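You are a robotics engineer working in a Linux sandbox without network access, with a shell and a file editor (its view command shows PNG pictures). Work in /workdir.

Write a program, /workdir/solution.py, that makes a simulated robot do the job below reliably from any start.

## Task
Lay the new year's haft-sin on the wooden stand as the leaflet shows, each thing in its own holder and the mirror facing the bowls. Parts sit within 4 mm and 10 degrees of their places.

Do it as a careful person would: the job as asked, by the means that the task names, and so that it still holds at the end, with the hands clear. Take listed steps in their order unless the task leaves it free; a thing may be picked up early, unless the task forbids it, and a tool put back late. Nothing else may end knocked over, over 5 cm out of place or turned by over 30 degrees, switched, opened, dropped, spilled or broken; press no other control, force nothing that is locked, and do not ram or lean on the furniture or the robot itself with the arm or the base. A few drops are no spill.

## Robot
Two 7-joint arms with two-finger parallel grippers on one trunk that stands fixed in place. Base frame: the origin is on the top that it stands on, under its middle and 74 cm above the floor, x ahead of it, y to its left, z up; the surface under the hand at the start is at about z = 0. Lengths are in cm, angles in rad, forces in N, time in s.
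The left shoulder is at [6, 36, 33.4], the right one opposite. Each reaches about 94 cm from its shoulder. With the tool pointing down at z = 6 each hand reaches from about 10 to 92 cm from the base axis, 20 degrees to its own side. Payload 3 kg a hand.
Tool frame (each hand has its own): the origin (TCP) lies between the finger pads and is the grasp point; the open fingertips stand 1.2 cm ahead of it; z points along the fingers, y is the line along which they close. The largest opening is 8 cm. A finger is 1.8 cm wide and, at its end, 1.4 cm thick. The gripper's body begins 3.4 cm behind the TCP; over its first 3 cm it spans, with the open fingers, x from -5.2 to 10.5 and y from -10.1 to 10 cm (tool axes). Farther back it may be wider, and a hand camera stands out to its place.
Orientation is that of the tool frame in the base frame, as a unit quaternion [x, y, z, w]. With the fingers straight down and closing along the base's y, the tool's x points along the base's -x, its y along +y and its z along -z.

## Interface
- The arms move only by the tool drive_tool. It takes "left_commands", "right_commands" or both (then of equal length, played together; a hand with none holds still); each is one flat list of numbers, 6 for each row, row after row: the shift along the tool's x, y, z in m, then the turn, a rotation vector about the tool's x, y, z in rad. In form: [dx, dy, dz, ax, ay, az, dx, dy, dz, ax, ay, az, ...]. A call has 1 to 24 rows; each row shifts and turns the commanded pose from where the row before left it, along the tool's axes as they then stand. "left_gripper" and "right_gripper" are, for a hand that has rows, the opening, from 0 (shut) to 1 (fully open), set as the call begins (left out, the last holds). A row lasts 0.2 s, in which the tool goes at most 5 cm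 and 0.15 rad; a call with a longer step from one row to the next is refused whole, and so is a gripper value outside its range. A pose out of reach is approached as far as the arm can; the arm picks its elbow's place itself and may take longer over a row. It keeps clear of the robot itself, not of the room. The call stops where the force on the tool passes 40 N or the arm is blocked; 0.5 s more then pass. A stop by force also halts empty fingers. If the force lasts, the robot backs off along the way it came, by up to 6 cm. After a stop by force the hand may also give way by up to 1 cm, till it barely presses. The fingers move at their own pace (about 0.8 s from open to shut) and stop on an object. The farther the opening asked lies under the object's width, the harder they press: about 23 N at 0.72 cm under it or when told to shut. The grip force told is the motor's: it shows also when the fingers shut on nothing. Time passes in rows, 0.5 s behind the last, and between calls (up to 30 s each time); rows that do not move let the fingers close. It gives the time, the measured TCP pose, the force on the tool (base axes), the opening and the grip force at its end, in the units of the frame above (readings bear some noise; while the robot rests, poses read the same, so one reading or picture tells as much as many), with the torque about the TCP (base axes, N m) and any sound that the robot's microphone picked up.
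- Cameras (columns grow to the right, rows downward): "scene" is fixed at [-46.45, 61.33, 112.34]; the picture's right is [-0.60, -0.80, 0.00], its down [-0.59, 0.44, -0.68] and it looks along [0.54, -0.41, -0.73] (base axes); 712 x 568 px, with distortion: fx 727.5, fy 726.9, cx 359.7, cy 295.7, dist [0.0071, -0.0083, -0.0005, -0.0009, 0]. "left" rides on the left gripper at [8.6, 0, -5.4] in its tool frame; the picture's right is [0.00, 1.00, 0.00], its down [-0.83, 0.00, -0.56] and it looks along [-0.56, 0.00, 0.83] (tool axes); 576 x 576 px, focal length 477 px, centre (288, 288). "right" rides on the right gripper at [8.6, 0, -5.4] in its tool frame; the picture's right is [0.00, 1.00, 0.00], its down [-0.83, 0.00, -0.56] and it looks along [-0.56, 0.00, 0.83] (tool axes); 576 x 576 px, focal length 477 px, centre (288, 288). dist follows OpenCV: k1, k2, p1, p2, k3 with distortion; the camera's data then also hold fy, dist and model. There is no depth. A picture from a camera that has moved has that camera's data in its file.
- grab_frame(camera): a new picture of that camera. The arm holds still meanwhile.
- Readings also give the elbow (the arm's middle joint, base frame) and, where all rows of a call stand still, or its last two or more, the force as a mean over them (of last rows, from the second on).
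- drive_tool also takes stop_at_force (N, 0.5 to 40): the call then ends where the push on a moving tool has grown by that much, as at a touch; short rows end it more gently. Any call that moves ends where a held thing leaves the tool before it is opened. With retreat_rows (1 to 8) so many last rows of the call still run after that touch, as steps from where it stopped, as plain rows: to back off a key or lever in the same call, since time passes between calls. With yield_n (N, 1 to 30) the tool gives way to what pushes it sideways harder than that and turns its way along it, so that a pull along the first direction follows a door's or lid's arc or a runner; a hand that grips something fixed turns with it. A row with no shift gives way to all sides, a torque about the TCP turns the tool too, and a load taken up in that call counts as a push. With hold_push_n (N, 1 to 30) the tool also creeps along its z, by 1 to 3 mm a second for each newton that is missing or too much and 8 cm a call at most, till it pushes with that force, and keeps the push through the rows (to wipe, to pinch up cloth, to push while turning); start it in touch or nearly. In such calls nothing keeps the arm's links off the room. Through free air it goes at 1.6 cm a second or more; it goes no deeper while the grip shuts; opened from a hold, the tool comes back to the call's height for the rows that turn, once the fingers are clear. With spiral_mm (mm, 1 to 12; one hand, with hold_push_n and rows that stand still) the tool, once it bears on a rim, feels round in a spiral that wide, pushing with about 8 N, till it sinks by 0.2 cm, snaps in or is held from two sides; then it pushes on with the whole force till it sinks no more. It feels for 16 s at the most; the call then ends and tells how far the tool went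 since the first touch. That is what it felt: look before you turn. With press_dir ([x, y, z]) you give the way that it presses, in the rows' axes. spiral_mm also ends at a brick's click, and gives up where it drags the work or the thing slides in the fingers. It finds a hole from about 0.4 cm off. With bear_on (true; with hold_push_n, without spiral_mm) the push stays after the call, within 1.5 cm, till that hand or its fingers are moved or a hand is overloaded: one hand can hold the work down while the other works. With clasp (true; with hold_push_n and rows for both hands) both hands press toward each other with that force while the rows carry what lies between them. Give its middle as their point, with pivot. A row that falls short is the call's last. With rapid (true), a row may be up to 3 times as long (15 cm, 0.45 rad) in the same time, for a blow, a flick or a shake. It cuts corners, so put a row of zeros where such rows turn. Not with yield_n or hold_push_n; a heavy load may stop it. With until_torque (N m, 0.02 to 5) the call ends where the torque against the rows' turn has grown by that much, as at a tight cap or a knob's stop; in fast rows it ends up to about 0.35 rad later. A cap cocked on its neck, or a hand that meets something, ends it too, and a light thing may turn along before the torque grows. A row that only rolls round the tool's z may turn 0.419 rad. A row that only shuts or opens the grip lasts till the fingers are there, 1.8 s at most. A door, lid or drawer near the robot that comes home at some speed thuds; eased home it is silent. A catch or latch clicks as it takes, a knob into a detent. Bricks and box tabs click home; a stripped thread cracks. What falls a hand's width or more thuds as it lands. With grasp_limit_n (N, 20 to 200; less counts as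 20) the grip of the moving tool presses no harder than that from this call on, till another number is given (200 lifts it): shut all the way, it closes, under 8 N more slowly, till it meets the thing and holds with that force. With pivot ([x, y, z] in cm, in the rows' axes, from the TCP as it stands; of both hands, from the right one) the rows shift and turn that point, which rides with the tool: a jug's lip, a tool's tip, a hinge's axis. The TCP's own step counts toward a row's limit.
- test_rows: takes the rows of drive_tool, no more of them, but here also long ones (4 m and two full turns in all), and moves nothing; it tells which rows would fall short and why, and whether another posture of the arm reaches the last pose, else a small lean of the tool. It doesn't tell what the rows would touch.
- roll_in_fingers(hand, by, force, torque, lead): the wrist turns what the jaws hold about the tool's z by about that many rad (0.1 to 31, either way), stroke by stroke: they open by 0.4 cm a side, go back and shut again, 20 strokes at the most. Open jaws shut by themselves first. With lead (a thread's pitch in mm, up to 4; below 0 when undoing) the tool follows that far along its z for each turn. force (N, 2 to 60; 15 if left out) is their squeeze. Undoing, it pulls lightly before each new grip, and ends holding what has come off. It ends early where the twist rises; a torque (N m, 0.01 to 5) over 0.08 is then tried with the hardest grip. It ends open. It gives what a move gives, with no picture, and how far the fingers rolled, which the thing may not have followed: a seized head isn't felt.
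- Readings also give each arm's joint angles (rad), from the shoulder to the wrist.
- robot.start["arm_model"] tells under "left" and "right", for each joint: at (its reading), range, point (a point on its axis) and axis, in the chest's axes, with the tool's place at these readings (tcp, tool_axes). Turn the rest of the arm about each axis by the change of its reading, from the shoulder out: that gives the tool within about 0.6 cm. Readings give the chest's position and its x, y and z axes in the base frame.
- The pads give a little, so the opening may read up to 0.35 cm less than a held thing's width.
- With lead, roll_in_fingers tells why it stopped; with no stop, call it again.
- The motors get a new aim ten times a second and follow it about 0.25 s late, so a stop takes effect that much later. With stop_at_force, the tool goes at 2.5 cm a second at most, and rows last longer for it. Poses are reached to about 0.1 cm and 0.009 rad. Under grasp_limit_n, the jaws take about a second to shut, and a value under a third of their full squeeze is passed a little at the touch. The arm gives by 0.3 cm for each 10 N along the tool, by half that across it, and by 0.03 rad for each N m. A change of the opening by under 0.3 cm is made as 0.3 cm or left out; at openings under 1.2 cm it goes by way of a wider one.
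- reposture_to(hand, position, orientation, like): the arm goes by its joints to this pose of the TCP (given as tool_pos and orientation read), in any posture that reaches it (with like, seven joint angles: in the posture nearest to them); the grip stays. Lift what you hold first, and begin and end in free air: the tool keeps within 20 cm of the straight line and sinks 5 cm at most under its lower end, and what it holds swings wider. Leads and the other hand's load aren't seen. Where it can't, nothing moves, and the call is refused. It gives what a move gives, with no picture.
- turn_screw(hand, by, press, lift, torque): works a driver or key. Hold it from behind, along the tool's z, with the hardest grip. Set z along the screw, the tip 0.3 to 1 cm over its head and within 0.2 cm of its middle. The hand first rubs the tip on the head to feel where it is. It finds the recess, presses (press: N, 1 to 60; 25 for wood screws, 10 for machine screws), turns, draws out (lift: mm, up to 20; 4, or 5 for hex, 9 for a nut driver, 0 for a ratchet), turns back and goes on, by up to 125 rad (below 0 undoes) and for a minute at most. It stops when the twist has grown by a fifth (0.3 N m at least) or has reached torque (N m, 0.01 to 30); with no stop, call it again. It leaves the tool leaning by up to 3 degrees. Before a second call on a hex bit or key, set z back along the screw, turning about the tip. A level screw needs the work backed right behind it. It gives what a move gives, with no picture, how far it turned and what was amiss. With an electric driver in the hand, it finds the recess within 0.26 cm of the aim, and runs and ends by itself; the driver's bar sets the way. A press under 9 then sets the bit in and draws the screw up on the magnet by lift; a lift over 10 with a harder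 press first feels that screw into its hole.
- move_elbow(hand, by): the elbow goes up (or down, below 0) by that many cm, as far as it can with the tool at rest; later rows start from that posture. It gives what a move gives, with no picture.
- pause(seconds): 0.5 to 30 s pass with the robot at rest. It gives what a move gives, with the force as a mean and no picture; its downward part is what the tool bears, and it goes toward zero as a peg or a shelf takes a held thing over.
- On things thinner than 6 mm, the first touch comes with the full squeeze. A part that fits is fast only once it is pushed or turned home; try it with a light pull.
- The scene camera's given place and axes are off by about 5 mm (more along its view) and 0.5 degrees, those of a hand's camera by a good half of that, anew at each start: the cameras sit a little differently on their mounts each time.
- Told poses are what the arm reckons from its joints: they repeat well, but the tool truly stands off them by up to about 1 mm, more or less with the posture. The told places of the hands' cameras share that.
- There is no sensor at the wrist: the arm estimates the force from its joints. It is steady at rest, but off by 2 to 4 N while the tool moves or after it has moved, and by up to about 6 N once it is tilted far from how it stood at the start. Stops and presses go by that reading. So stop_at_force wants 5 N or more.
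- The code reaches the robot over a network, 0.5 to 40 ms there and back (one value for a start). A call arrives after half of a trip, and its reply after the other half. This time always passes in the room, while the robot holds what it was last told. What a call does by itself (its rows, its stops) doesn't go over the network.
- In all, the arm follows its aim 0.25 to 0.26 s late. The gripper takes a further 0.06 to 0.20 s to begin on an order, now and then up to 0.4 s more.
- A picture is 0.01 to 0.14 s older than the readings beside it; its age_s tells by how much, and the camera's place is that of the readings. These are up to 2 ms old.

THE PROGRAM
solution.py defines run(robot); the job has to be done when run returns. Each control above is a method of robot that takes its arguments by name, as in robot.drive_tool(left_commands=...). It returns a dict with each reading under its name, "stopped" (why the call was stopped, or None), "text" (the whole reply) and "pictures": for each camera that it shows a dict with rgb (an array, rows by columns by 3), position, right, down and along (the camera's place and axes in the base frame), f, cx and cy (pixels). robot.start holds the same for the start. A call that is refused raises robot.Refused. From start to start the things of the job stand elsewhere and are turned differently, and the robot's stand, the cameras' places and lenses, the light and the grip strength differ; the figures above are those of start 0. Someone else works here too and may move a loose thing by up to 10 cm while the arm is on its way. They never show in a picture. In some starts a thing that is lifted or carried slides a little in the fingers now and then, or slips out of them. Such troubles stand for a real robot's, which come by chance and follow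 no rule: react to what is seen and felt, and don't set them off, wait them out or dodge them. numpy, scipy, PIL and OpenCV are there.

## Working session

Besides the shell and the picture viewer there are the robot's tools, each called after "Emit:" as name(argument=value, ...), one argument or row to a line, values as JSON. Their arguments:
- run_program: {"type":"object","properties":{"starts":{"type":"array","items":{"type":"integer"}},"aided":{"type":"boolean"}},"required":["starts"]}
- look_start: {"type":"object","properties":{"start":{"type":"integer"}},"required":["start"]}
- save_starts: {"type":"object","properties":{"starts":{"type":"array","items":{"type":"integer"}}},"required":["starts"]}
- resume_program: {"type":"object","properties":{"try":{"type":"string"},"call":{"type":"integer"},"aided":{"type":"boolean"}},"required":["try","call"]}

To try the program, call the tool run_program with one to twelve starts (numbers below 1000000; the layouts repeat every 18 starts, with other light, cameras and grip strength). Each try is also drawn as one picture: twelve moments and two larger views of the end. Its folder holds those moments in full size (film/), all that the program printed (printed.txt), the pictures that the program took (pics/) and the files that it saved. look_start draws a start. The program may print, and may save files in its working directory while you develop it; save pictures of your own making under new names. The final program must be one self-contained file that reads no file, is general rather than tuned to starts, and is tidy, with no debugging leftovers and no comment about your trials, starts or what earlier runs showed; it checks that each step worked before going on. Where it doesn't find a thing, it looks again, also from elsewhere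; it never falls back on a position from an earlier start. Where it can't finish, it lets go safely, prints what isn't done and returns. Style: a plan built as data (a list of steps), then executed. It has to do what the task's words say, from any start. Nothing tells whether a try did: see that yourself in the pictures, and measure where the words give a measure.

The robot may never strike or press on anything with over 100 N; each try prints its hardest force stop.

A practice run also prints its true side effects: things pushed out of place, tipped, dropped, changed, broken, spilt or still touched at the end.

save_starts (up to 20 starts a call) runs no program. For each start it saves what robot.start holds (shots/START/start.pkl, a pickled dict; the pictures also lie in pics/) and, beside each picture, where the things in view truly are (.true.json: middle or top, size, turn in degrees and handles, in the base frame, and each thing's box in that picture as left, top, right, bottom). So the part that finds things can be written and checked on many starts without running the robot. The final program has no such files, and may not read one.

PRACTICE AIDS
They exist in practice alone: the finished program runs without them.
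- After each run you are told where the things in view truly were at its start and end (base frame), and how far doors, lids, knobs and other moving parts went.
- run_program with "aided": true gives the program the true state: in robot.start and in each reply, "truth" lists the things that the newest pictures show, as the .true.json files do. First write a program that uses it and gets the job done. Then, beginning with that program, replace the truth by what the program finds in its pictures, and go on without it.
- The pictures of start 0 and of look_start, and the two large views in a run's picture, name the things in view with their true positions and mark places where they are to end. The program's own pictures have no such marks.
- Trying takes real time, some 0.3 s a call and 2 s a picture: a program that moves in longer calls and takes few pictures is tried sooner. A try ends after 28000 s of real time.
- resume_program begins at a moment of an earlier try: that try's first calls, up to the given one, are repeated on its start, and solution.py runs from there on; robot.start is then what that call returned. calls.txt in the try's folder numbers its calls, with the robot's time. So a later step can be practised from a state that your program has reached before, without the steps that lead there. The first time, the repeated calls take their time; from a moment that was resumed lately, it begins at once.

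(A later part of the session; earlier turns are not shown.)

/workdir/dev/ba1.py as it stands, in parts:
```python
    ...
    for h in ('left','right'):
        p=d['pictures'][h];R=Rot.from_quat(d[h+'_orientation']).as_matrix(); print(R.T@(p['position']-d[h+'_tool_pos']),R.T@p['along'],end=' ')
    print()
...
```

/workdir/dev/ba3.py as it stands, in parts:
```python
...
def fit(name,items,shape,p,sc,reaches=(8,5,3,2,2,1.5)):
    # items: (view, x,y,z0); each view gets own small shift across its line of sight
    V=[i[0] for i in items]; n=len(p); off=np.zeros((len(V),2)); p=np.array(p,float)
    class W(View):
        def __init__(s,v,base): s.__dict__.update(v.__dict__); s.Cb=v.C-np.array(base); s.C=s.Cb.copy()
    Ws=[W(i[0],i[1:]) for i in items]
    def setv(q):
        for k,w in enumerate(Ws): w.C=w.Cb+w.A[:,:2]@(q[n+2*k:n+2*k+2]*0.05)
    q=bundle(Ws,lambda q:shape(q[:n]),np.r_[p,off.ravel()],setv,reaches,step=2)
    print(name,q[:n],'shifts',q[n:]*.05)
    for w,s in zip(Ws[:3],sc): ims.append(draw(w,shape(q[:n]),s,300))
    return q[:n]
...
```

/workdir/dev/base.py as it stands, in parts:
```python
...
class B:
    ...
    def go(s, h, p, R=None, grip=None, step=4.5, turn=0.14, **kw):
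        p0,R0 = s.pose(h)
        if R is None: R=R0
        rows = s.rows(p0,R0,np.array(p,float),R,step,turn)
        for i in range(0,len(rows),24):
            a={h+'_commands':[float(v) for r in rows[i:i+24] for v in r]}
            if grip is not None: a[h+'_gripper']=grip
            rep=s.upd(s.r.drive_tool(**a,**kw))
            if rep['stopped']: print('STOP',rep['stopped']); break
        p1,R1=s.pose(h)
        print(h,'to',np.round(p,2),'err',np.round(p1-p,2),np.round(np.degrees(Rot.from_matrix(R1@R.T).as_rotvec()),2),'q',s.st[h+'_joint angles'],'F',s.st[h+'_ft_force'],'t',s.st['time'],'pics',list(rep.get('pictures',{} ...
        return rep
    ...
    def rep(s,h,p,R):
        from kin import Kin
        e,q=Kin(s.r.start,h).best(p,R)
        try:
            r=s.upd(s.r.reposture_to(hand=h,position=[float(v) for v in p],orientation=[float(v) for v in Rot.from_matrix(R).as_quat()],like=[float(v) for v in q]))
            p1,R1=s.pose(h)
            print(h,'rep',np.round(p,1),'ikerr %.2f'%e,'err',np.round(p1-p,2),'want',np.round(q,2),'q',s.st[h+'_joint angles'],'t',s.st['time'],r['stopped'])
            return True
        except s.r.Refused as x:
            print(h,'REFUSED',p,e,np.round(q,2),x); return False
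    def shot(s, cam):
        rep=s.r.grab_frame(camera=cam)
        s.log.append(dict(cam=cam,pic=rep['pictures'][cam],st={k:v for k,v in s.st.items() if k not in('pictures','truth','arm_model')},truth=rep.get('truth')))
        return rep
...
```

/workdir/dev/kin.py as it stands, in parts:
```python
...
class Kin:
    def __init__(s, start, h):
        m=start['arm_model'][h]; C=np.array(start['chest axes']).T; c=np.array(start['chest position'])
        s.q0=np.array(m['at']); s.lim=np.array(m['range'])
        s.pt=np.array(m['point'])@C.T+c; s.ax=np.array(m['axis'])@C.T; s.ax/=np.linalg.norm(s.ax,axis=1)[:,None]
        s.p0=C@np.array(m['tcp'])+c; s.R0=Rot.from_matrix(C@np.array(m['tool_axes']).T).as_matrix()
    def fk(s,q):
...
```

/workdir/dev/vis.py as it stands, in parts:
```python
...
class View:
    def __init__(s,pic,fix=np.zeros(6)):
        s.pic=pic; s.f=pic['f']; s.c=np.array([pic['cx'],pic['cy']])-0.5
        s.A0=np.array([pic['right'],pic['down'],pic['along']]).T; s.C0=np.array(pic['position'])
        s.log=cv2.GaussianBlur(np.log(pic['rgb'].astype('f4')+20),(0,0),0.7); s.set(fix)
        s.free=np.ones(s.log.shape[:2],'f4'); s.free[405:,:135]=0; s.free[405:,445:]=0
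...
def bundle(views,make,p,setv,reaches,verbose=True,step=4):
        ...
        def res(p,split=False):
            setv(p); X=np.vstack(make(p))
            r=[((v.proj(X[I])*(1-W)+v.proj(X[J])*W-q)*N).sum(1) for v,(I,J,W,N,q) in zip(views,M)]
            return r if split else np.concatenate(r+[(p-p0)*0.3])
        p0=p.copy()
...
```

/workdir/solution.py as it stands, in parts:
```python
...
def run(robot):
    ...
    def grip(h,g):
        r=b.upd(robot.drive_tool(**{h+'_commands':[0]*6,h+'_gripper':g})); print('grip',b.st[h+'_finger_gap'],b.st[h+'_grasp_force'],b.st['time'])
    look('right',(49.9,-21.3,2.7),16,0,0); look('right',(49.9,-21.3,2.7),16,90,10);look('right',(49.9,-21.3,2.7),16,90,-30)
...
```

View /workdir/dev/a.png

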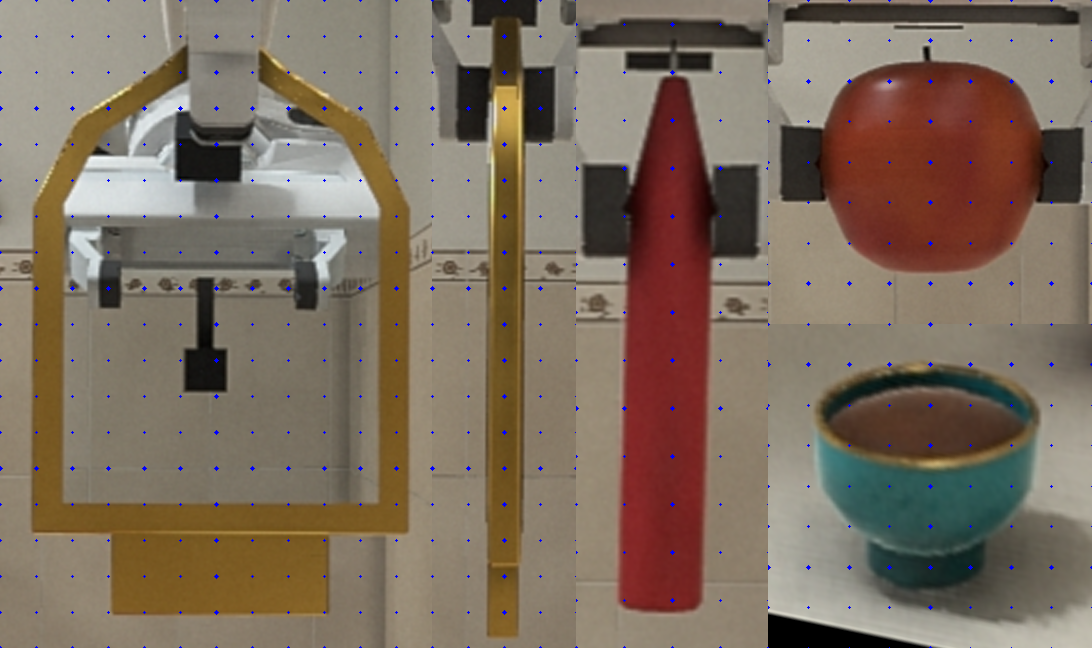

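```bash
cd /workdir; sed -i 's/(p-p0)\*0.3\]/(p-p0)*PRIOR[0]]/; s/,x_scale=.jac.)/,x_scale=XS[0])/' dev/vis.py; sed -i 's/^ANG=/PRIOR=[0.3]; XS=["jac"]\nANG=/' dev/vis.py; sed -i 's/^ims=\[\]/ims=[]; PRIOR[0]=2.0; XS[0]=1.0/; s/\*0.05)/*0.3)/; s/q\[n:\]\*.05/q[n:]*.3/' dev/ba3.py; python3 dev/ba3.py
```

```text
med abs res [0.4, 0.6, 0.22, 0.37, 0.37, 0.42]
egg [-0.52  0.75  1.7   2.02  2.15  1.98  1.84  1.44  0.47  0.24] shifts [ 0.01 -0.04  0.05 -0.18  0.05 -0.15  0.    0.02  0.08  0.03  0.33  0.2 ]
med abs res [0.59, 0.36, 0.29, 0.29]
apple [1.   1.65 2.12 2.65 2.82 2.64 2.46 1.52 0.11] shifts [-0.2  -0.36  0.03 -0.35 -0.35  0.04 -0.22 -0.13]
med abs res [0.27, 0.49, 0.35, 0.29, 0.64, 0.47, 0.35]
bowl [1.51 0.96 2.23 2.64 2.65 2.67 3.6  2.67] shifts [-0.05 -0.08  0.03 -0.02  0.06 -0.02 -0.07 -0.09 -0.25  0.01 -0.13 -0.23 -0.12 -0.11]
med abs res [0.28]
mirror [ 5.16  2.48 11.36  4.01 13.62  1.48 16.57  3.    0.18] shifts [ 0.12 -0.  ]
med abs res [0.21, 0.37, 0.45, 0.31]
mirror2 [ 5.24  1.67 10.89  4.19 13.04  1.   16.22  3.    0.4 ] shifts [-0.25 -0.39 -0.11 -0.33 -0.12 -0.34 -0.07 -0.26]
med abs res [0.31, 0.32, 0.25, 0.29]
candle [ 0.88  8.73  0.29 11.23] shifts [ 0.05 -0.14 -0.07 -0.03 -0.13  0.17 -0.07  0.02]
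table far-left corner [78.12 64.93  0.  ] far edge [78.56 39.14  0.  ] [75.54 -0.42  0.  ] rear edge [ -8.59 -21.     0.  ]
bracket corners [ 7.1   2.27 10.97] [ 7.4  -2.74 11.65] pole foot [-0.32  0.1  10.56]
leaflet foot [56.1  -2.34  0.  ] [56.06 -2.52  0.  ] [74.84 -1.47  0.  ]
base L [array([12.84, 38.09,  0.  ]), array([11.58, 31.85,  0.  ]), array([ 6.61, 27.34,  0.  ]), array([-9.22, 31.37,  0.  ])]
```

```bash
cd /workdir
cat > dev/p1_shapes.py <<'E'
"""Lay the haft-sin on its wooden stand, step by step as the leaflet shows.

The hand cameras find everything and are calibrated on the stand's rings. For each thing a
planner picks the arm and the slant of the hand that keep clear of the rest. The thing is
measured again before the grasp, in the fingers over its holder, and after it is let go.

Lengths are in cm and angles in rad; poses are 4 x 4 matrices in the base frame.
"""
from dataclasses import dataclass, field

import cv2
import numpy as np
from scipy.spatial.transform import Rotation

# ------------------------------------------------------------------------------ the plan

PLAN = [
    {"step": 2, "thing": "mirror", "holder": "slot"},
    {"step": 3, "thing": "candle", "holder": "left socket"},
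    {"step": 3, "thing": "candle", "holder": "right socket"},
    {"step": 4, "thing": "wheatgrass", "holder": "back middle ring"},
    {"step": 5, "thing": "apple", "holder": "back right ring"},
    {"step": 5, "thing": "garlic", "holder": "back left ring"},
    {"step": 6, "thing": "yellow egg", "holder": "right cup"},
    {"step": 6, "thing": "blue egg", "holder": "left cup"},
    {"step": 7, "thing": "samanu", "holder": "second front ring"},
    {"step": 7, "thing": "sumac", "holder": "first front ring"},
    {"step": 8, "thing": "vinegar", "holder": "fifth front ring"},
    {"step": 8, "thing": "oleaster", "holder": "fourth front ring"},
    {"step": 8, "thing": "coins", "holder": "third front ring"},
]

# ------------------------------------------------------------------------------ geometry

UP = np.array([0.0, 0.0, 1.0])
DEG = np.pi / 180


def pose(place=(0, 0, 0), turn=(0, 0, 0)):
    """The pose with this origin, turned by a rotation vector."""
    out = np.eye(4)
    out[:3, :3] = cv2.Rodrigues(np.array(turn, float))[0]
    out[:3, 3] = place
    return out


def moved(frame, points):
    """Points of one frame, or of a stack of frames, in the frame above."""
    return points @ np.swapaxes(frame[..., :3, :3], -1, -2) + frame[..., None, :3, 3]


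def shifted(frame, by):
    out = frame.copy()
    out[..., :3, 3] += by
    return out


def heading(frame):
    return np.arctan2(frame[1, 0], frame[0, 0])


def tilt(frame):
    return np.arccos(np.clip(frame[2, 2], -1, 1))


def wrapped(angle):
    return (angle + np.pi) % (2 * np.pi) - np.pi


def turn_between(a, b):
    """The rotation vector, in the axes of pose a, that takes it to pose b."""
    return Rotation.from_matrix(a[:3, :3].T @ b[:3, :3]).as_rotvec()


def tool_pose(stance):
    """Tool poses with level jaws for stances (x, y, z, yaw, lean).

    At no lean the fingers point down; a lean over zero lowers the camera's side.
    """
    stance = np.asarray(stance, float)
    cy, sy = np.cos(stance[..., 3]), np.sin(stance[..., 3])
    cl, sl = np.cos(stance[..., 4]), np.sin(stance[..., 4])
    out = np.zeros(stance.shape[:-1] + (4, 4))
    out[..., :3, 0] = np.stack([-cl * cy, -cl * sy, -sl], -1)
    out[..., :3, 1] = np.stack([-sy, cy, 0 * cy], -1)
    out[..., :3, 2] = np.stack([sl * cy, sl * sy, -cl], -1)
    out[..., :3, 3] = stance[..., :3]
    out[..., 3, 3] = 1
    return out


def grid(xs, ys, zs):
    return np.stack(np.meshgrid(xs, ys, zs, indexing="ij"), -1).reshape(-1, 3).astype(float)


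def circle(radius, z, centre=(0, 0), count=48):
    angle = np.linspace(0, 2 * np.pi, count, endpoint=False)
    return np.c_[centre[0] + radius * np.cos(angle), centre[1] + radius * np.sin(angle),
                 np.full(count, z)]


def lathe(profile, count=48):
    """Points on a turned shape, from its (radius, height) profile."""
    return np.vstack([circle(radius, z, count=count) for radius, z in profile])


@dataclass
class Solid:
    """A box or a cylinder about its z axis, given by half sizes, grown by a rounding."""
    frame: np.ndarray
    half: tuple
    round: bool = False
    grown: float = 0.0

    def at(self, frame):
        return Solid(frame @ self.frame, self.half, self.round, self.grown)

    def distance(self, points):
        local = np.abs((points - self.frame[:3, 3]) @ self.frame[:3, :3])
        if self.round:
            local = np.stack([np.hypot(local[..., 0], local[..., 1]), local[..., 2]], -1)
        out = local - self.half
        outside = np.sqrt(np.square(np.maximum(out, 0)).sum(-1))
        return outside + np.minimum(out.max(-1), 0) - self.grown


def box(x, y, z):
    spans = np.array([x, y, z], float)
    return Solid(pose(spans.mean(1)), tuple(np.ptp(spans, axis=1) / 2))


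def post(radius, z, centre=(0, 0)):
    return Solid(pose((*centre, np.mean(z))), (radius, (z[1] - z[0]) / 2), round=True)


def ball(centre, radius):
    return Solid(pose(centre), (0, 0, 0), grown=radius)


def clearance(points, solids, radii=0.0, enough=6.0):
    """The least distance from the solids for each set of points (..., n, 3)."""
    least = np.full(points.shape[:-2], enough)
    flat = points.reshape(-1, 3)
    low, high = flat.min(0), flat.max(0)
    middle, reach = (low + high) / 2, np.linalg.norm(high - low) / 2 + np.max(radii) + enough
    for solid in solids:
        if solid.distance(middle) < reach:
            least = np.minimum(least, (solid.distance(points) - radii).min(-1))
    return least


# ------------------------------------------------------------------------------ the things

@dataclass
class Holder:
    """A holder in the stand's frame: x towards the mirror's edge, y to the left."""
    x: float
    y: float
    top: float
    outer: float = 1.96
    inner: float = 1.68


STAND_TOP = 2.0
HOLDERS = {
    "slot": Holder(8.0, 0.0, 3.6, outer=0, inner=0),
    "left socket": Holder(7.6, 11.5, 4.2, 1.36, 1.0),
    "right socket": Holder(7.6, -11.5, 4.2, 1.36, 1.0),
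    "left cup": Holder(1.8, 16.5, 3.2, 2.36, 1.92),
    "back left ring": Holder(1.3, 8.5, 2.6),
    "back middle ring": Holder(1.0, 0.0, 2.6),
    "back right ring": Holder(1.3, -8.5, 2.8, 2.96, 2.53),
    "right cup": Holder(1.8, -16.5, 3.2, 2.36, 1.92),
    "first front ring": Holder(-5.7, 16.0, 2.6),
    "second front ring": Holder(-6.4, 8.0, 2.6),
    "third front ring": Holder(-6.8, 0.0, 2.6),
    "fourth front ring": Holder(-6.4, -8.0, 2.6),
    "fifth front ring": Holder(-5.7, -16.0, 2.6),
}


def holder_outlines(holder):
    if holder.outer:
        return [circle(r, holder.top, (holder.x, holder.y)) for r in (holder.outer, holder.inner)]
    return [grid([holder.x - a, holder.x + a], [-b, b], [holder.top])
            for a, b in ((1.15, 3.83), (0.45, 3.03))]


def holder_solid(holder):
    if holder.outer:
        return post(holder.outer, (0, holder.top), (holder.x, holder.y))
    return box((holder.x - 1.2, holder.x + 1.2), (-3.9, 3.9), (0, holder.top))


@dataclass
class Kind:
    """What is known of a kind of thing, in its own frame with the origin under its foot."""
    outlines: list                 # convex point sets whose outlines show as edges
    solids: list                   # what the hand has to keep clear of
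    colour: str                    # the colour that names it ...
    marks: np.ndarray              # ... and the points that show this colour
    grip: float = 0.0              # height at which the jaws take it; 0 if it isn't to be moved
    width: float = 0.0             # its width there
    short: float = 0.0             # how far the TCP stays behind that point
    leans: tuple = (0, -12, 12, -24, 24, -36, -48)    # leans of the hand worth trying, degrees
    round: bool = True             # whether it is the same from all sides
    count: int = 1
    hull: np.ndarray = field(init=False)

    def __post_init__(self):
        self.hull = np.vstack([points[::4] if len(points) > 40 else points
                               for points in self.outlines])


BOWL = [(1.5, 0.95), (2.23, 1.6), (2.62, 2.4), (2.74, 3.2), (2.76, 3.5)]
BOWL_FOOT = [(1.5, 0.0), (1.5, 0.95)]
EGG = [(0.9, 0.0), (1.3, 0.3), (1.7, 0.8), (2.02, 1.5), (2.1, 2.3), (2.0, 3.2), (1.75, 4.0),
       (1.3, 4.7), (0.7, 5.2), (0.2, 5.45)]
APPLE = [(1.0, 0.0), (1.7, 0.3), (2.15, 0.8), (2.6, 1.6), (2.78, 2.6), (2.68, 3.5), (2.45, 4.3),
         (1.8, 4.9), (1.0, 5.15)]
CANDLE = [(0.88, 0.0), (0.88, 8.6), (0.27, 11.0)]
MIRROR = [(5.2, 2.3), (5.2, 11.35), (4.05, 13.6), (1.6, 15.3), (0.0, 16.6)]
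LEAFLET_FACE = pose(turn=(0, 28 * DEG, 0))


def bowl(colour, top, heap=2.0, **more):
    return Kind([lathe(BOWL), circle(2.76, 3.5), lathe(BOWL_FOOT)],
                [post(2.8, (0, 3.6)), post(heap, (0, top))], colour,
                np.vstack([circle(0.5, top - 0.3, count=4), circle(1.3, top - 0.5, count=8)]),
                **{"grip": 3.4, "width": 5.6, **more})


def egg(colour):
    return Kind([lathe(EGG)], [post(2.15, (0, 4.3)), post(1.5, (0, 5.5))], colour,
                lathe([(0.9, 3.4), (0.5, 4.6)], 6), grip=2.9, width=4.3)


KINDS = {
    "sumac": bowl("sumac", 4.5),
    "samanu": bowl("samanu", 3.9),
    "coins": bowl("gold", 4.1),
    "oleaster": bowl("oleaster", 4.7),
    "vinegar": bowl("vinegar", 3.6),
    "garlic": bowl("garlic", 5.7),
    "wheatgrass": bowl("green", 8.8, heap=2.1, grip=3.2, short=0.5, leans=(-62, -68)),
    "yellow egg": egg("yellow"),
    "blue egg": egg("blue"),
    "apple": Kind([lathe(APPLE)], [post(2.85, (0, 4.4)), post(2.0, (0, 5.2))], "apple",
                  lathe([(1.4, 2.6), (1.0, 4.0)], 6), grip=3.1, width=5.7),
    "candle": Kind([lathe(CANDLE, 24)], [post(0.9, (0, 9.5)), post(0.5, (0, 11))], "candle",
                   grid([0], [0], np.linspace(3, 9.5, 8)), grip=8.0, width=1.8, count=2),
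    "mirror": Kind([np.array([(x, s * y, z) for y, z in MIRROR for s in (1, -1)
                              for x in (0.4, -0.4)])],
                   [box((-0.4, 0.4), (-y, y), (0, z)) for y, z in ((5.2, 12.5), (4, 14.7), (2, 16.6))],
                   "brass", np.zeros((1, 3)), grip=14.2, width=0.8, round=False, leans=(0, -12, 12)),
    "stand": Kind([points for holder in HOLDERS.values() for points in holder_outlines(holder)],
                  [box((-10.2, 10.2), (-20.5, 20.5), (0, STAND_TOP))]
                  + [holder_solid(holder) for holder in HOLDERS.values()],
                  "wood", np.zeros((1, 3)), round=False),
    "leaflet": Kind([moved(LEAFLET_FACE, grid([0], [-21, 21], [0, 30]))],
                    [box((-0.5, 4), (-21.5, 21.5), (0, 30.5)).at(LEAFLET_FACE),
                     box((12, 20), (-21.5, 21.5), (0, 26))],
                    "print", np.zeros((1, 3)), round=False),
    "rack": Kind([grid([-3.5, 3.5], [-8.5, 8.5], [0.8])], [box((-3.5, 3.5), (-8.5, 8.5), (0, 2.8))],
                 "wood", np.zeros((1, 3)), round=False),
    "egg rest": Kind([grid([-3, 3], [-7, 7], [0.6])], [box((-3, 3), (-7, 7), (0, 1.9))],
                     "wood", np.zeros((1, 3)), round=False),
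}

TABLE = box((-200, 200), (-200, 200), (-50, 0))
ROOM = [TABLE,
        box((77.5, 200), (-200, 200), (-50, 200)),      # the wall behind the table
        box((72, 200), (-200, 200), (42, 200)),         # its window ledge
        post(2.5, (0, 130)), post(5.5, (0, 7)), box((-10, 7.6), (-3, 3), (0, 12))]   # camera mast


@dataclass(eq=False)
class Thing:
    name: str
    frame: np.ndarray
    quality: float = 0.0           # how well the picture that placed it agreed
    holder: str = None             # the holder that it has been put in

    @property
    def kind(self):
        return KINDS[self.name]

    @property
    def place(self):
        return self.frame[:3, 3]

    def solids(self):
        return [solid.at(self.frame) for solid in self.kind.solids]


class Trouble(Exception):
    """A step did not go as it should."""


E
cat > dev/p2_arm.py <<'E'
# ------------------------------------------------------------------------------ the arms

CAMERA_AT = np.array([8.6, 0.0, -5.45])
CAMERA_ALONG = np.array([-0.562, 0.0, 0.827])
HAND_BODY = np.vstack([
    grid([-1.9, 1.9], np.linspace(-10, 10, 15), [-3.5, -6.5, -10.2]),
    grid([0], np.linspace(-10.1, 10.1, 15), [-3.4]),
    grid([-5.2, -2.8], [-1.6, 0, 1.6], [-4.4, -6.3, -8.2]),
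    *[grid([x], [-1.4, 1.4], [z]) for x, z in ((7.6, -6.3), (9.8, -4.8), (11.3, -7.1), (9.1, -8.6))],
    grid([4, 6], [0], [-7.6]), circle(4.4, -11, count=10), circle(4.4, -14.5, count=10),
    grid([-3, 3], [6, 9], [-11, -14.5])])
LINK_RADII = np.array([6.5, 6.5, 6.2, 6.2, 6.2, 6.0, 6.0, 6.2, 6.0, 5.2, 3.5, 6.0, 5.5, 5.0, 5.0, 5.0])
FOREARM = slice(7, None)           # the balls of LINK_RADII that could meet the arm's own foot
JOINT_MARGIN = 0.06


def finger_points(gap):
    """Points round both fingers in the tool's frame at this opening."""
    cuts = [grid([-half, half], gap / 2 + np.array([inner, outer]), [z])
            for z, half, inner, outer in ((1.2, 0.9, 0, 1.35), (0.2, 0.9, 0, 1.5), (-0.8, 0.9, 0, 1.7),
                                          (-2.0, 1.05, 0.6, 2.5), (-3.2, 1.05, 0.6, 2.65))]
    one = np.vstack(cuts)
    return np.vstack([one, one * (1, -1, 1)])


def hand_points(gap):
    return np.vstack([HAND_BODY, finger_points(gap)])


class Chain:
    """Kinematics of one arm, for many postures at once."""

    def __init__(self, start, side):
        model = start["arm_model"][side]
        axes, origin = np.array(start["chest axes"]).T, np.array(start["chest position"])
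        self.zero, self.limits = np.array(model["at"]), np.array(model["range"])
        self.points = np.array(model["point"]) @ axes.T + origin
        self.axes = np.array(model["axis"]) @ axes.T
        self.axes /= np.linalg.norm(self.axes, axis=1, keepdims=True)
        self.cross = np.array([np.cross(np.eye(3), axis) for axis in self.axes])
        self.tool = pose(axes @ model["tcp"] + origin,
                         Rotation.from_matrix(axes @ np.array(model["tool_axes"]).T).as_rotvec())
        self.shoulder = self.points[0]
        foot = self.shoulder[:2]
        self.foot = [post(7.5, (0, 14), foot), post(6.2, (0, self.shoulder[2]), foot),
                     box(foot[0] + np.array([-16, 2]), foot[1] + np.array([-9.5, 9.5]), (0, 9))]

    def forward(self, q):
        """The tool's poses, and each joint's point and axis."""
        frame = np.tile(np.eye(4), (len(q), 1, 1))
        points, axes = np.empty((2, len(q), 7, 3))
        for i, (point, axis, cross) in enumerate(zip(self.points, self.axes, self.cross)):
            points[:, i] = frame[:, :3, :3] @ point + frame[:, :3, 3]
            axes[:, i] = frame[:, :3, :3] @ axis
            angle = (q[:, i] - self.zero[i])[:, None, None]
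            joint = np.tile(np.eye(4), (len(q), 1, 1))
            joint[:, :3, :3] += np.sin(angle) * cross + (1 - np.cos(angle)) * (cross @ cross)
            joint[:, :3, 3] = point - joint[:, :3, :3] @ point
            frame = frame @ joint
        return frame @ self.tool, points, axes

    def balls(self, q):
        """The tool's poses and the centres of the balls (LINK_RADII) that cover the links."""
        tool, points, axes = self.forward(q)
        shoulder, upper, elbow, wrist, last = (points[:, i] for i in (1, 2, 3, 5, 6))
        back = axes[:, 4] * np.sign((axes[:, 4] * (elbow - wrist)).sum(1, keepdims=True))
        side, ahead = axes[:, 5], tool[:, :3, 2]
        centres = [shoulder + 7 * axes[:, 1], shoulder - 7 * axes[:, 1],
                   *[shoulder + part * (upper - shoulder) for part in (0.35, 0.55, 0.75)],
                   elbow + 5.5 * axes[:, 3], elbow - 5.5 * axes[:, 3],
                   wrist + 30 * back, wrist + 22 * back, wrist + 16 * back + 5 * side,
                   wrist + 9 * back + 9 * side, wrist + 7 * side, wrist,
                   last - 4.5 * ahead, last, last + 5 * ahead]
        return tool, np.stack(centres, 1)

    def strain(self, q):
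        """Grows steeply as joints near their limits, and mildly as the elbow swings out."""
        share = (q - self.limits.mean(1)) / (np.ptp(self.limits, axis=1) / 2)
        return (share ** 10).sum(-1) + 0.15 * q[..., 2] ** 2

    def step(self, q, target, relax=0.0):
        """One least step of the joints towards the targets; gives it and the miss before it."""
        tool, points, axes = self.forward(q)
        twist = Rotation.from_matrix(target[:, :3, :3] @ np.swapaxes(tool[:, :3, :3], 1, 2))
        miss = np.c_[(target[:, :3, 3] - tool[:, :3, 3]) / 40, twist.as_rotvec()]
        jacobian = np.concatenate([np.cross(axes, tool[:, None, :3, 3] - points) / 40, axes], 2)
        low, high = self.limits[:, 0] + JOINT_MARGIN, self.limits[:, 1] - JOINT_MARGIN
        share = (q - self.limits.mean(1)) / (np.ptp(self.limits, axis=1) / 2)
        wish = -relax * (3 * share ** 9 + 0.3 * q * np.eye(7)[2])
        free = np.ones_like(q)
        for _ in range(2):
            usable = jacobian * free[..., None]
            gram = np.swapaxes(usable, 1, 2) @ usable + 1e-3 * np.eye(6)
            left = miss - (wish[:, None] @ usable)[:, 0]
            change = wish * free + (usable @ np.linalg.solve(gram, left[..., None]))[..., 0]
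            free = free * np.where((q + change < low) | (q + change > high), 0.05, 1)
        change /= np.maximum(1, np.abs(change).max(1, keepdims=True) / 0.5)
        return np.clip(q + change, low, high), 40 * np.linalg.norm(miss, axis=1)

    def postures(self, targets):
        """Easy postures that reach the targets: their target's index, and their joints."""
        toward = targets[:, :2, 3] - self.shoulder[:2]
        swing = np.arctan2(toward[:, 1], toward[:, 0]) * self.axes[0, 2]
        seeds = np.array([(0, 0, 0, 2.2, roll, 1.0, twist)
                          for roll in (0, 1.5, -1.5) for twist in (-2.4, 0.8)])
        q = (seeds + swing[:, None, None] * np.eye(7)[0]).reshape(-1, 7)
        index = np.repeat(np.arange(len(targets)), len(seeds))
        for relax in [0.0] * 6 + [0.25] * 16 + [0.0] * 5:
            q, miss = self.step(q, targets[index], relax)
        kept = []
        for i in np.argsort(self.strain(q)):
            first = index[i] * len(seeds)
            twins = (k for k in kept if first <= k < first + len(seeds))
            if miss[i] < 0.1 and all(np.abs(q[i] - q[k]).max() > 0.8 for k in twins):
                kept.append(i)
        return index[kept], q[kept]

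    def follow(self, q, paths):
        """The joints along paths (n, steps, 4, 4) of the tool, and whether they keep to them."""
        along, kept = [], np.ones(len(q), bool)
        for targets in np.swapaxes(paths, 0, 1):
            before = q
            for _ in range(4):
                q, miss = self.step(q, targets)
            kept &= (miss < 0.3) & (np.abs(q - before).max(1) < 1.0)
            along.append(q)
        return np.stack(along, 1), kept

    def link_clearance(self, q, solids):
        """How far the links keep from the solids, and the forearm and hand from the arm's foot."""
        tool, centres = self.balls(q.reshape(-1, 7))
        least = np.minimum(clearance(centres, solids, LINK_RADII),
                           clearance(centres[:, FOREARM], self.foot, LINK_RADII[FOREARM]))
        hand = moved(tool, HAND_BODY[::3])
        to_links = np.linalg.norm(hand[:, :, None] - centres[:, None, :5], axis=3) - LINK_RADII[:5]
        least = np.minimum(least, np.minimum(to_links.min((1, 2)), clearance(hand, self.foot)))
        return least.reshape(q.shape[:-1])

    def solids(self, q):
        """The whole arm in this posture, as something for the other arm to keep clear of."""
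        tool, centres = self.balls(q[None])
        hand = box((-5.5, 11.5), (-10.2, 10.2), (-15, 1.2)).at(tool[0])
        return self.foot + [hand] + [ball(*one) for one in zip(centres[0], LINK_RADII)]


class Arm:
    """One arm of the robot: its readings and its moves."""

    def __init__(self, robot, readings, side):
        self.robot, self.readings, self.side = robot, readings, side
        self.sign = 1 if side == "left" else -1
        self.chain = Chain(robot.start, side)
        self.camera_fix = np.eye(4)
        self.camera_mount = np.linalg.inv(self.tool) @ camera_frame(robot.start["pictures"][side])
        self.parked = np.array([-0.75, -0.45, 0, 2.0, 0, 1.6, -0.75])

    @property
    def tool(self):
        turn = Rotation.from_quat(self.readings[self.side + "_orientation"]).as_rotvec()
        return pose(self.readings[self.side + "_tool_pos"], turn)

    @property
    def joints(self):
        return np.array(self.readings[self.side + "_joint angles"])

    @property
    def gap(self):
        return self.readings[self.side + "_finger_gap"]

    def call(self, control, **arguments):
        reply = getattr(self.robot, control)(**arguments)
        self.readings.update(reply)
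        return reply

    def rows(self, path, stride, swing):
        """Rows that take the tool through the poses, each no longer than stride and swing."""
        rows, at = [], self.tool
        for target in path:
            shift, turn = target[:3, 3] - at[:3, 3], turn_between(at, target)
            count = int(max(np.linalg.norm(shift) / stride, np.linalg.norm(turn) / swing)) + 1
            for _ in range(count):
                rows.append([*(shift / count @ at[:3, :3] / 100), *(turn / count)])
                at = shifted(at @ pose(turn=turn / count), shift / count)
        return np.array(rows)

    def drive(self, path, stride=4.0, swing=0.13, **options):
        """Move the tool through the poses; gives the reason if the robot stopped on the way."""
        rows = self.rows(path, stride, swing)
        for part in np.array_split(rows, -(-len(rows) // 24)):
            reply = self.call("drive_tool", **{self.side + "_commands": part.ravel().tolist()}, **options)
            if reply["stopped"]:
                return reply["stopped"]
        return None

    def move(self, path, **options):
        """Move through free air; anything but arriving is trouble."""
        stopped = self.drive(path, **options)
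        miss = np.linalg.norm(path[-1][:3, 3] - self.tool[:3, 3])
        if stopped or miss > 0.6:
            raise Trouble(f"the {self.side} hand did not arrive: {stopped or f'{miss:.1f} cm short'}")

    def can_follow(self, path):
        """Ask the robot whether its own joints would keep to the path."""
        rows = self.rows(path, stride=100, swing=2)
        reply = self.robot.test_rows(**{self.side + "_commands": rows.ravel().tolist()})
        return "fall short" not in reply["text"]

    def set_gap(self, gap):
        self.call("drive_tool", **{self.side + "_commands": [0.0] * 6,
                                   self.side + "_gripper": float(np.clip(gap / 8, 0, 1))})

    def reposture(self, q):
        tool = self.chain.forward(q[None])[0][0]
        try:
            reply = self.call("reposture_to", hand=self.side, position=tool[:3, 3].tolist(),
                              orientation=Rotation.from_matrix(tool[:3, :3]).as_quat().tolist(),
                              like=q.tolist())
        except self.robot.Refused as refusal:
            raise Trouble(f"the {self.side} arm refused a posture: {refusal}") from None
        if reply["stopped"]:
            raise Trouble(f"the {self.side} arm was stopped: {reply['stopped']}")


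def camera_frame(picture):
    out = pose(picture["position"])
    out[:3, :3] = np.array([picture["right"], picture["down"], picture["along"]]).T
    return out


def viewpoint(target, distance, yaw, lean):
    """The tool pose at which its camera looks at the target from this far."""
    tool = tool_pose([0, 0, 0, yaw, lean])
    return shifted(tool, np.array(target) - tool[:3, :3] @ (CAMERA_AT + distance * CAMERA_ALONG))


E
cat > dev/build.sh <<'E'
#!/bin/bash
cd /workdir/dev; cat p[0-9]_*.py > hs.py
E
chmod +x dev/build.sh; dev/build.sh; cat > dev/t1.py <<'E'
import sys,pickle,time; sys.path.insert(0,'/workdir/dev')
from hs import *
np.set_printoptions(precision=2,suppress=True,linewidth=150)
st=pickle.load(open('shots/12/start.pkl','rb'))
for side,sg in(('left',1),('right',-1)):
    c=Chain(st,side)
    for park in ([-0.75,-0.45,0,2.0,0,1.6,-.75],):
        T,P,A=c.forward(np.array([park])); print(side,'park',T[0,:3,3],T[0,:3,2],P[0,3])
    views=[((50,16,0),58,0,-15),((50,52,0),58,10,-15),((18,56,0),55,-120,-20),((16,16,0),55,-100,-20),((16,16,0),55,160,-20),((18,56,0),55,60,-30),((14,14,0),55,-40,-35),((18,52,0),55,0,-45),((18,20,0),55,0,-45)]
    T=np.array([viewpoint(np.array(t)*(1,sg,1),d,y*sg*DEG,l*DEG) for t,d,y,l in views])
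    t=time.time(); i,q=c.postures(T); print(time.time()-t)
    for k in range(len(T)):
        qq=q[i==k]; print(k,T[k,:3,3],len(qq),qq[:1],c.strain(qq[:1]),c.link_clearance(qq[:1],ROOM) if len(qq) else '')
d=pickle.load(open('shots/7/start.pkl','rb'))['pictures']['scene']
r=d['along']+d['right']*(481-d['cx'])/d['f']+d['down']*(150-d['cy'])/d['f']; print('corner',d['position']+r*(80-d['position'][0])/r[0])
E
python3 dev/t1.py
```

```text
left park [35.65 63.6  53.73] [-0.01 -0.01 -1.  ] [ 1.37 31.68 65.45]
0.014501571655273438
0 [37.83 16.   47.28] 1 [[ 0.51 -0.42 -0.02  2.11  0.12  1.68  0.5 ]] [0.] [6.]
1 [38.01 49.89 47.28] 2 [[-0.38 -0.48  0.    2.16 -0.05  1.72 -0.2 ]] [0.] [6.]
2 [21.64 62.3  45.25] 1 [[-0.43 -1.16 -0.38  2.67 -0.5   1.29 -2.67]] [0.11] [6.]
3 [17.26 23.16 45.25] 1 [[ 1.12 -1.07  0.01  2.56 -0.21  1.93 -0.67]] [0.03] [6.]
4 [22.83 13.51 45.25] 1 [[ 1.46 -1.14 -0.23  2.67 -0.5   1.42 -2.11]] [0.08] [6.]
5 [18.35 56.6  45.83] 2 [[-1.01 -0.64 -0.02  2.31  0.    2.    0.03]] [0.] [6.]
6 [17.59 10.99 45.59] 1 [[ 0.92 -0.5   0.05  2.22  0.19  2.01  0.29]] [0.] [6.]
7 [30.53 52.   44.08] 1 [[-0.4  -0.36  0.04  2.18 -0.28  2.05 -0.41]] [0.] [6.]
8 [30.53 20.   44.08] 1 [[ 0.37 -0.36 -0.01  2.18  0.28  2.06  0.4 ]] [0.] [6.]
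right park [ 35.64 -63.64  53.73] [-0.01  0.01 -1.  ] [  1.37 -31.7   65.45]
0.014862060546875
0 [ 37.83 -16.    47.28] 1 [[ 0.51 -0.42 -0.02  2.11  0.12  1.68  0.5 ]] [0.] [6.]
1 [ 38.01 -49.89  47.28] 2 [[-0.38 -0.48  0.    2.16 -0.05  1.73 -0.2 ]] [0.] [6.]
2 [ 21.64 -62.3   45.25] 1 [[-0.54 -1.13 -0.32  2.68 -0.42  1.25 -2.75]] [0.11] [6.]
3 [ 17.26 -23.16  45.25] 1 [[ 1.12 -1.07  0.01  2.56 -0.21  1.93 -0.67]] [0.03] [6.]
4 [ 22.83 -13.51  45.25] 1 [[ 1.46 -1.14 -0.23  2.67 -0.5   1.42 -2.11]] [0.08] [6.]
5 [ 18.35 -56.6   45.83] 2 [[-1.01 -0.64 -0.02  2.31  0.    2.    0.03]] [0.] [6.]
6 [ 17.59 -10.99  45.59] 1 [[ 0.92 -0.5   0.05  2.22  0.19  2.01  0.29]] [0.] [6.]
7 [ 30.53 -52.    44.08] 1 [[-0.4  -0.36  0.04  2.18 -0.28  2.05 -0.41]] [0.] [6.]
8 [ 30.53 -20.    44.08] 1 [[ 0.37 -0.36 -0.01  2.18  0.28  2.06  0.4 ]] [0.] [6.]
corner [  80.   -189.31   -6.2 ]
```

```bash
cd /workdir; python3 - <<'E'
import re
s=open('dev/p2_arm.py').read()
s=s.replace("grid([-3, 3], [6, 9], [-11, -14.5])])","grid([-3, 3], [-9, -6, 6, 9], [-11, -14.5])])")
s=s.replace("side, ahead = axes[:, 5], tool[:, :3, 2]","side, ahead = axes[:, 5] * np.sign(self.shoulder[1]), tool[:, :3, 2]")
open('dev/p2_arm.py','w').write(s)
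E
dev/build.sh
cat > solution.py <<'E'
import sys,pickle; sys.path.insert(0,'/workdir/dev')
from hs import *
def run(robot):
    rd=dict(robot.start); arms=[Arm(robot,rd,s) for s in('left','right')]; log=[]; truth={}
    def look(a,tag,t,d,y,l):
        i,q=a.chain.postures(viewpoint(t,d,y*a.sign*DEG,l*DEG)[None])
        if not len(q): print('none',tag); return
        a.reposture(q[0]); a.call('pause',seconds=.5); r=robot.grab_frame(camera=a.side)
        log.append(dict(side=a.side,pic=r['pictures'][a.side],truth=r['truth'],tag=tag,tool=a.tool))
        for x in r['truth']: truth[x['name']]=x
    for a in arms: a.move([shifted(a.tool,UP*(42-a.tool[2,3]))])
    for a in sorted(arms,key=lambda a:-a.sign*a.tool[1,3]): a.reposture(a.parked)
    for a in arms:
        for t,d,y,l in [((50,52,0),58,10,-15),((18,56,0),55,40,-35),((18,18,0),55,0,-45),((50,16,0),58,0,-15)]:
            look(a,'survey',np.array(t)*(1,a.sign,1),d,y,l)
        sy=truth['wooden stand']['centre'][1] if 'wooden stand' in truth else truth['egg rest']['centre'][1]+31.5 if 'egg rest' in truth else 0
        for y,l in [(70,-22),(0,-5),(-90,-15),(-160,-28)]: look(a,'calib',(33,sy,2),42,y,l)
        a.reposture(a.parked)
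    pickle.dump(log,open('views.pkl','wb'))
    print('ok',len(log),rd['time'])
E
```

```text
(no output)
```

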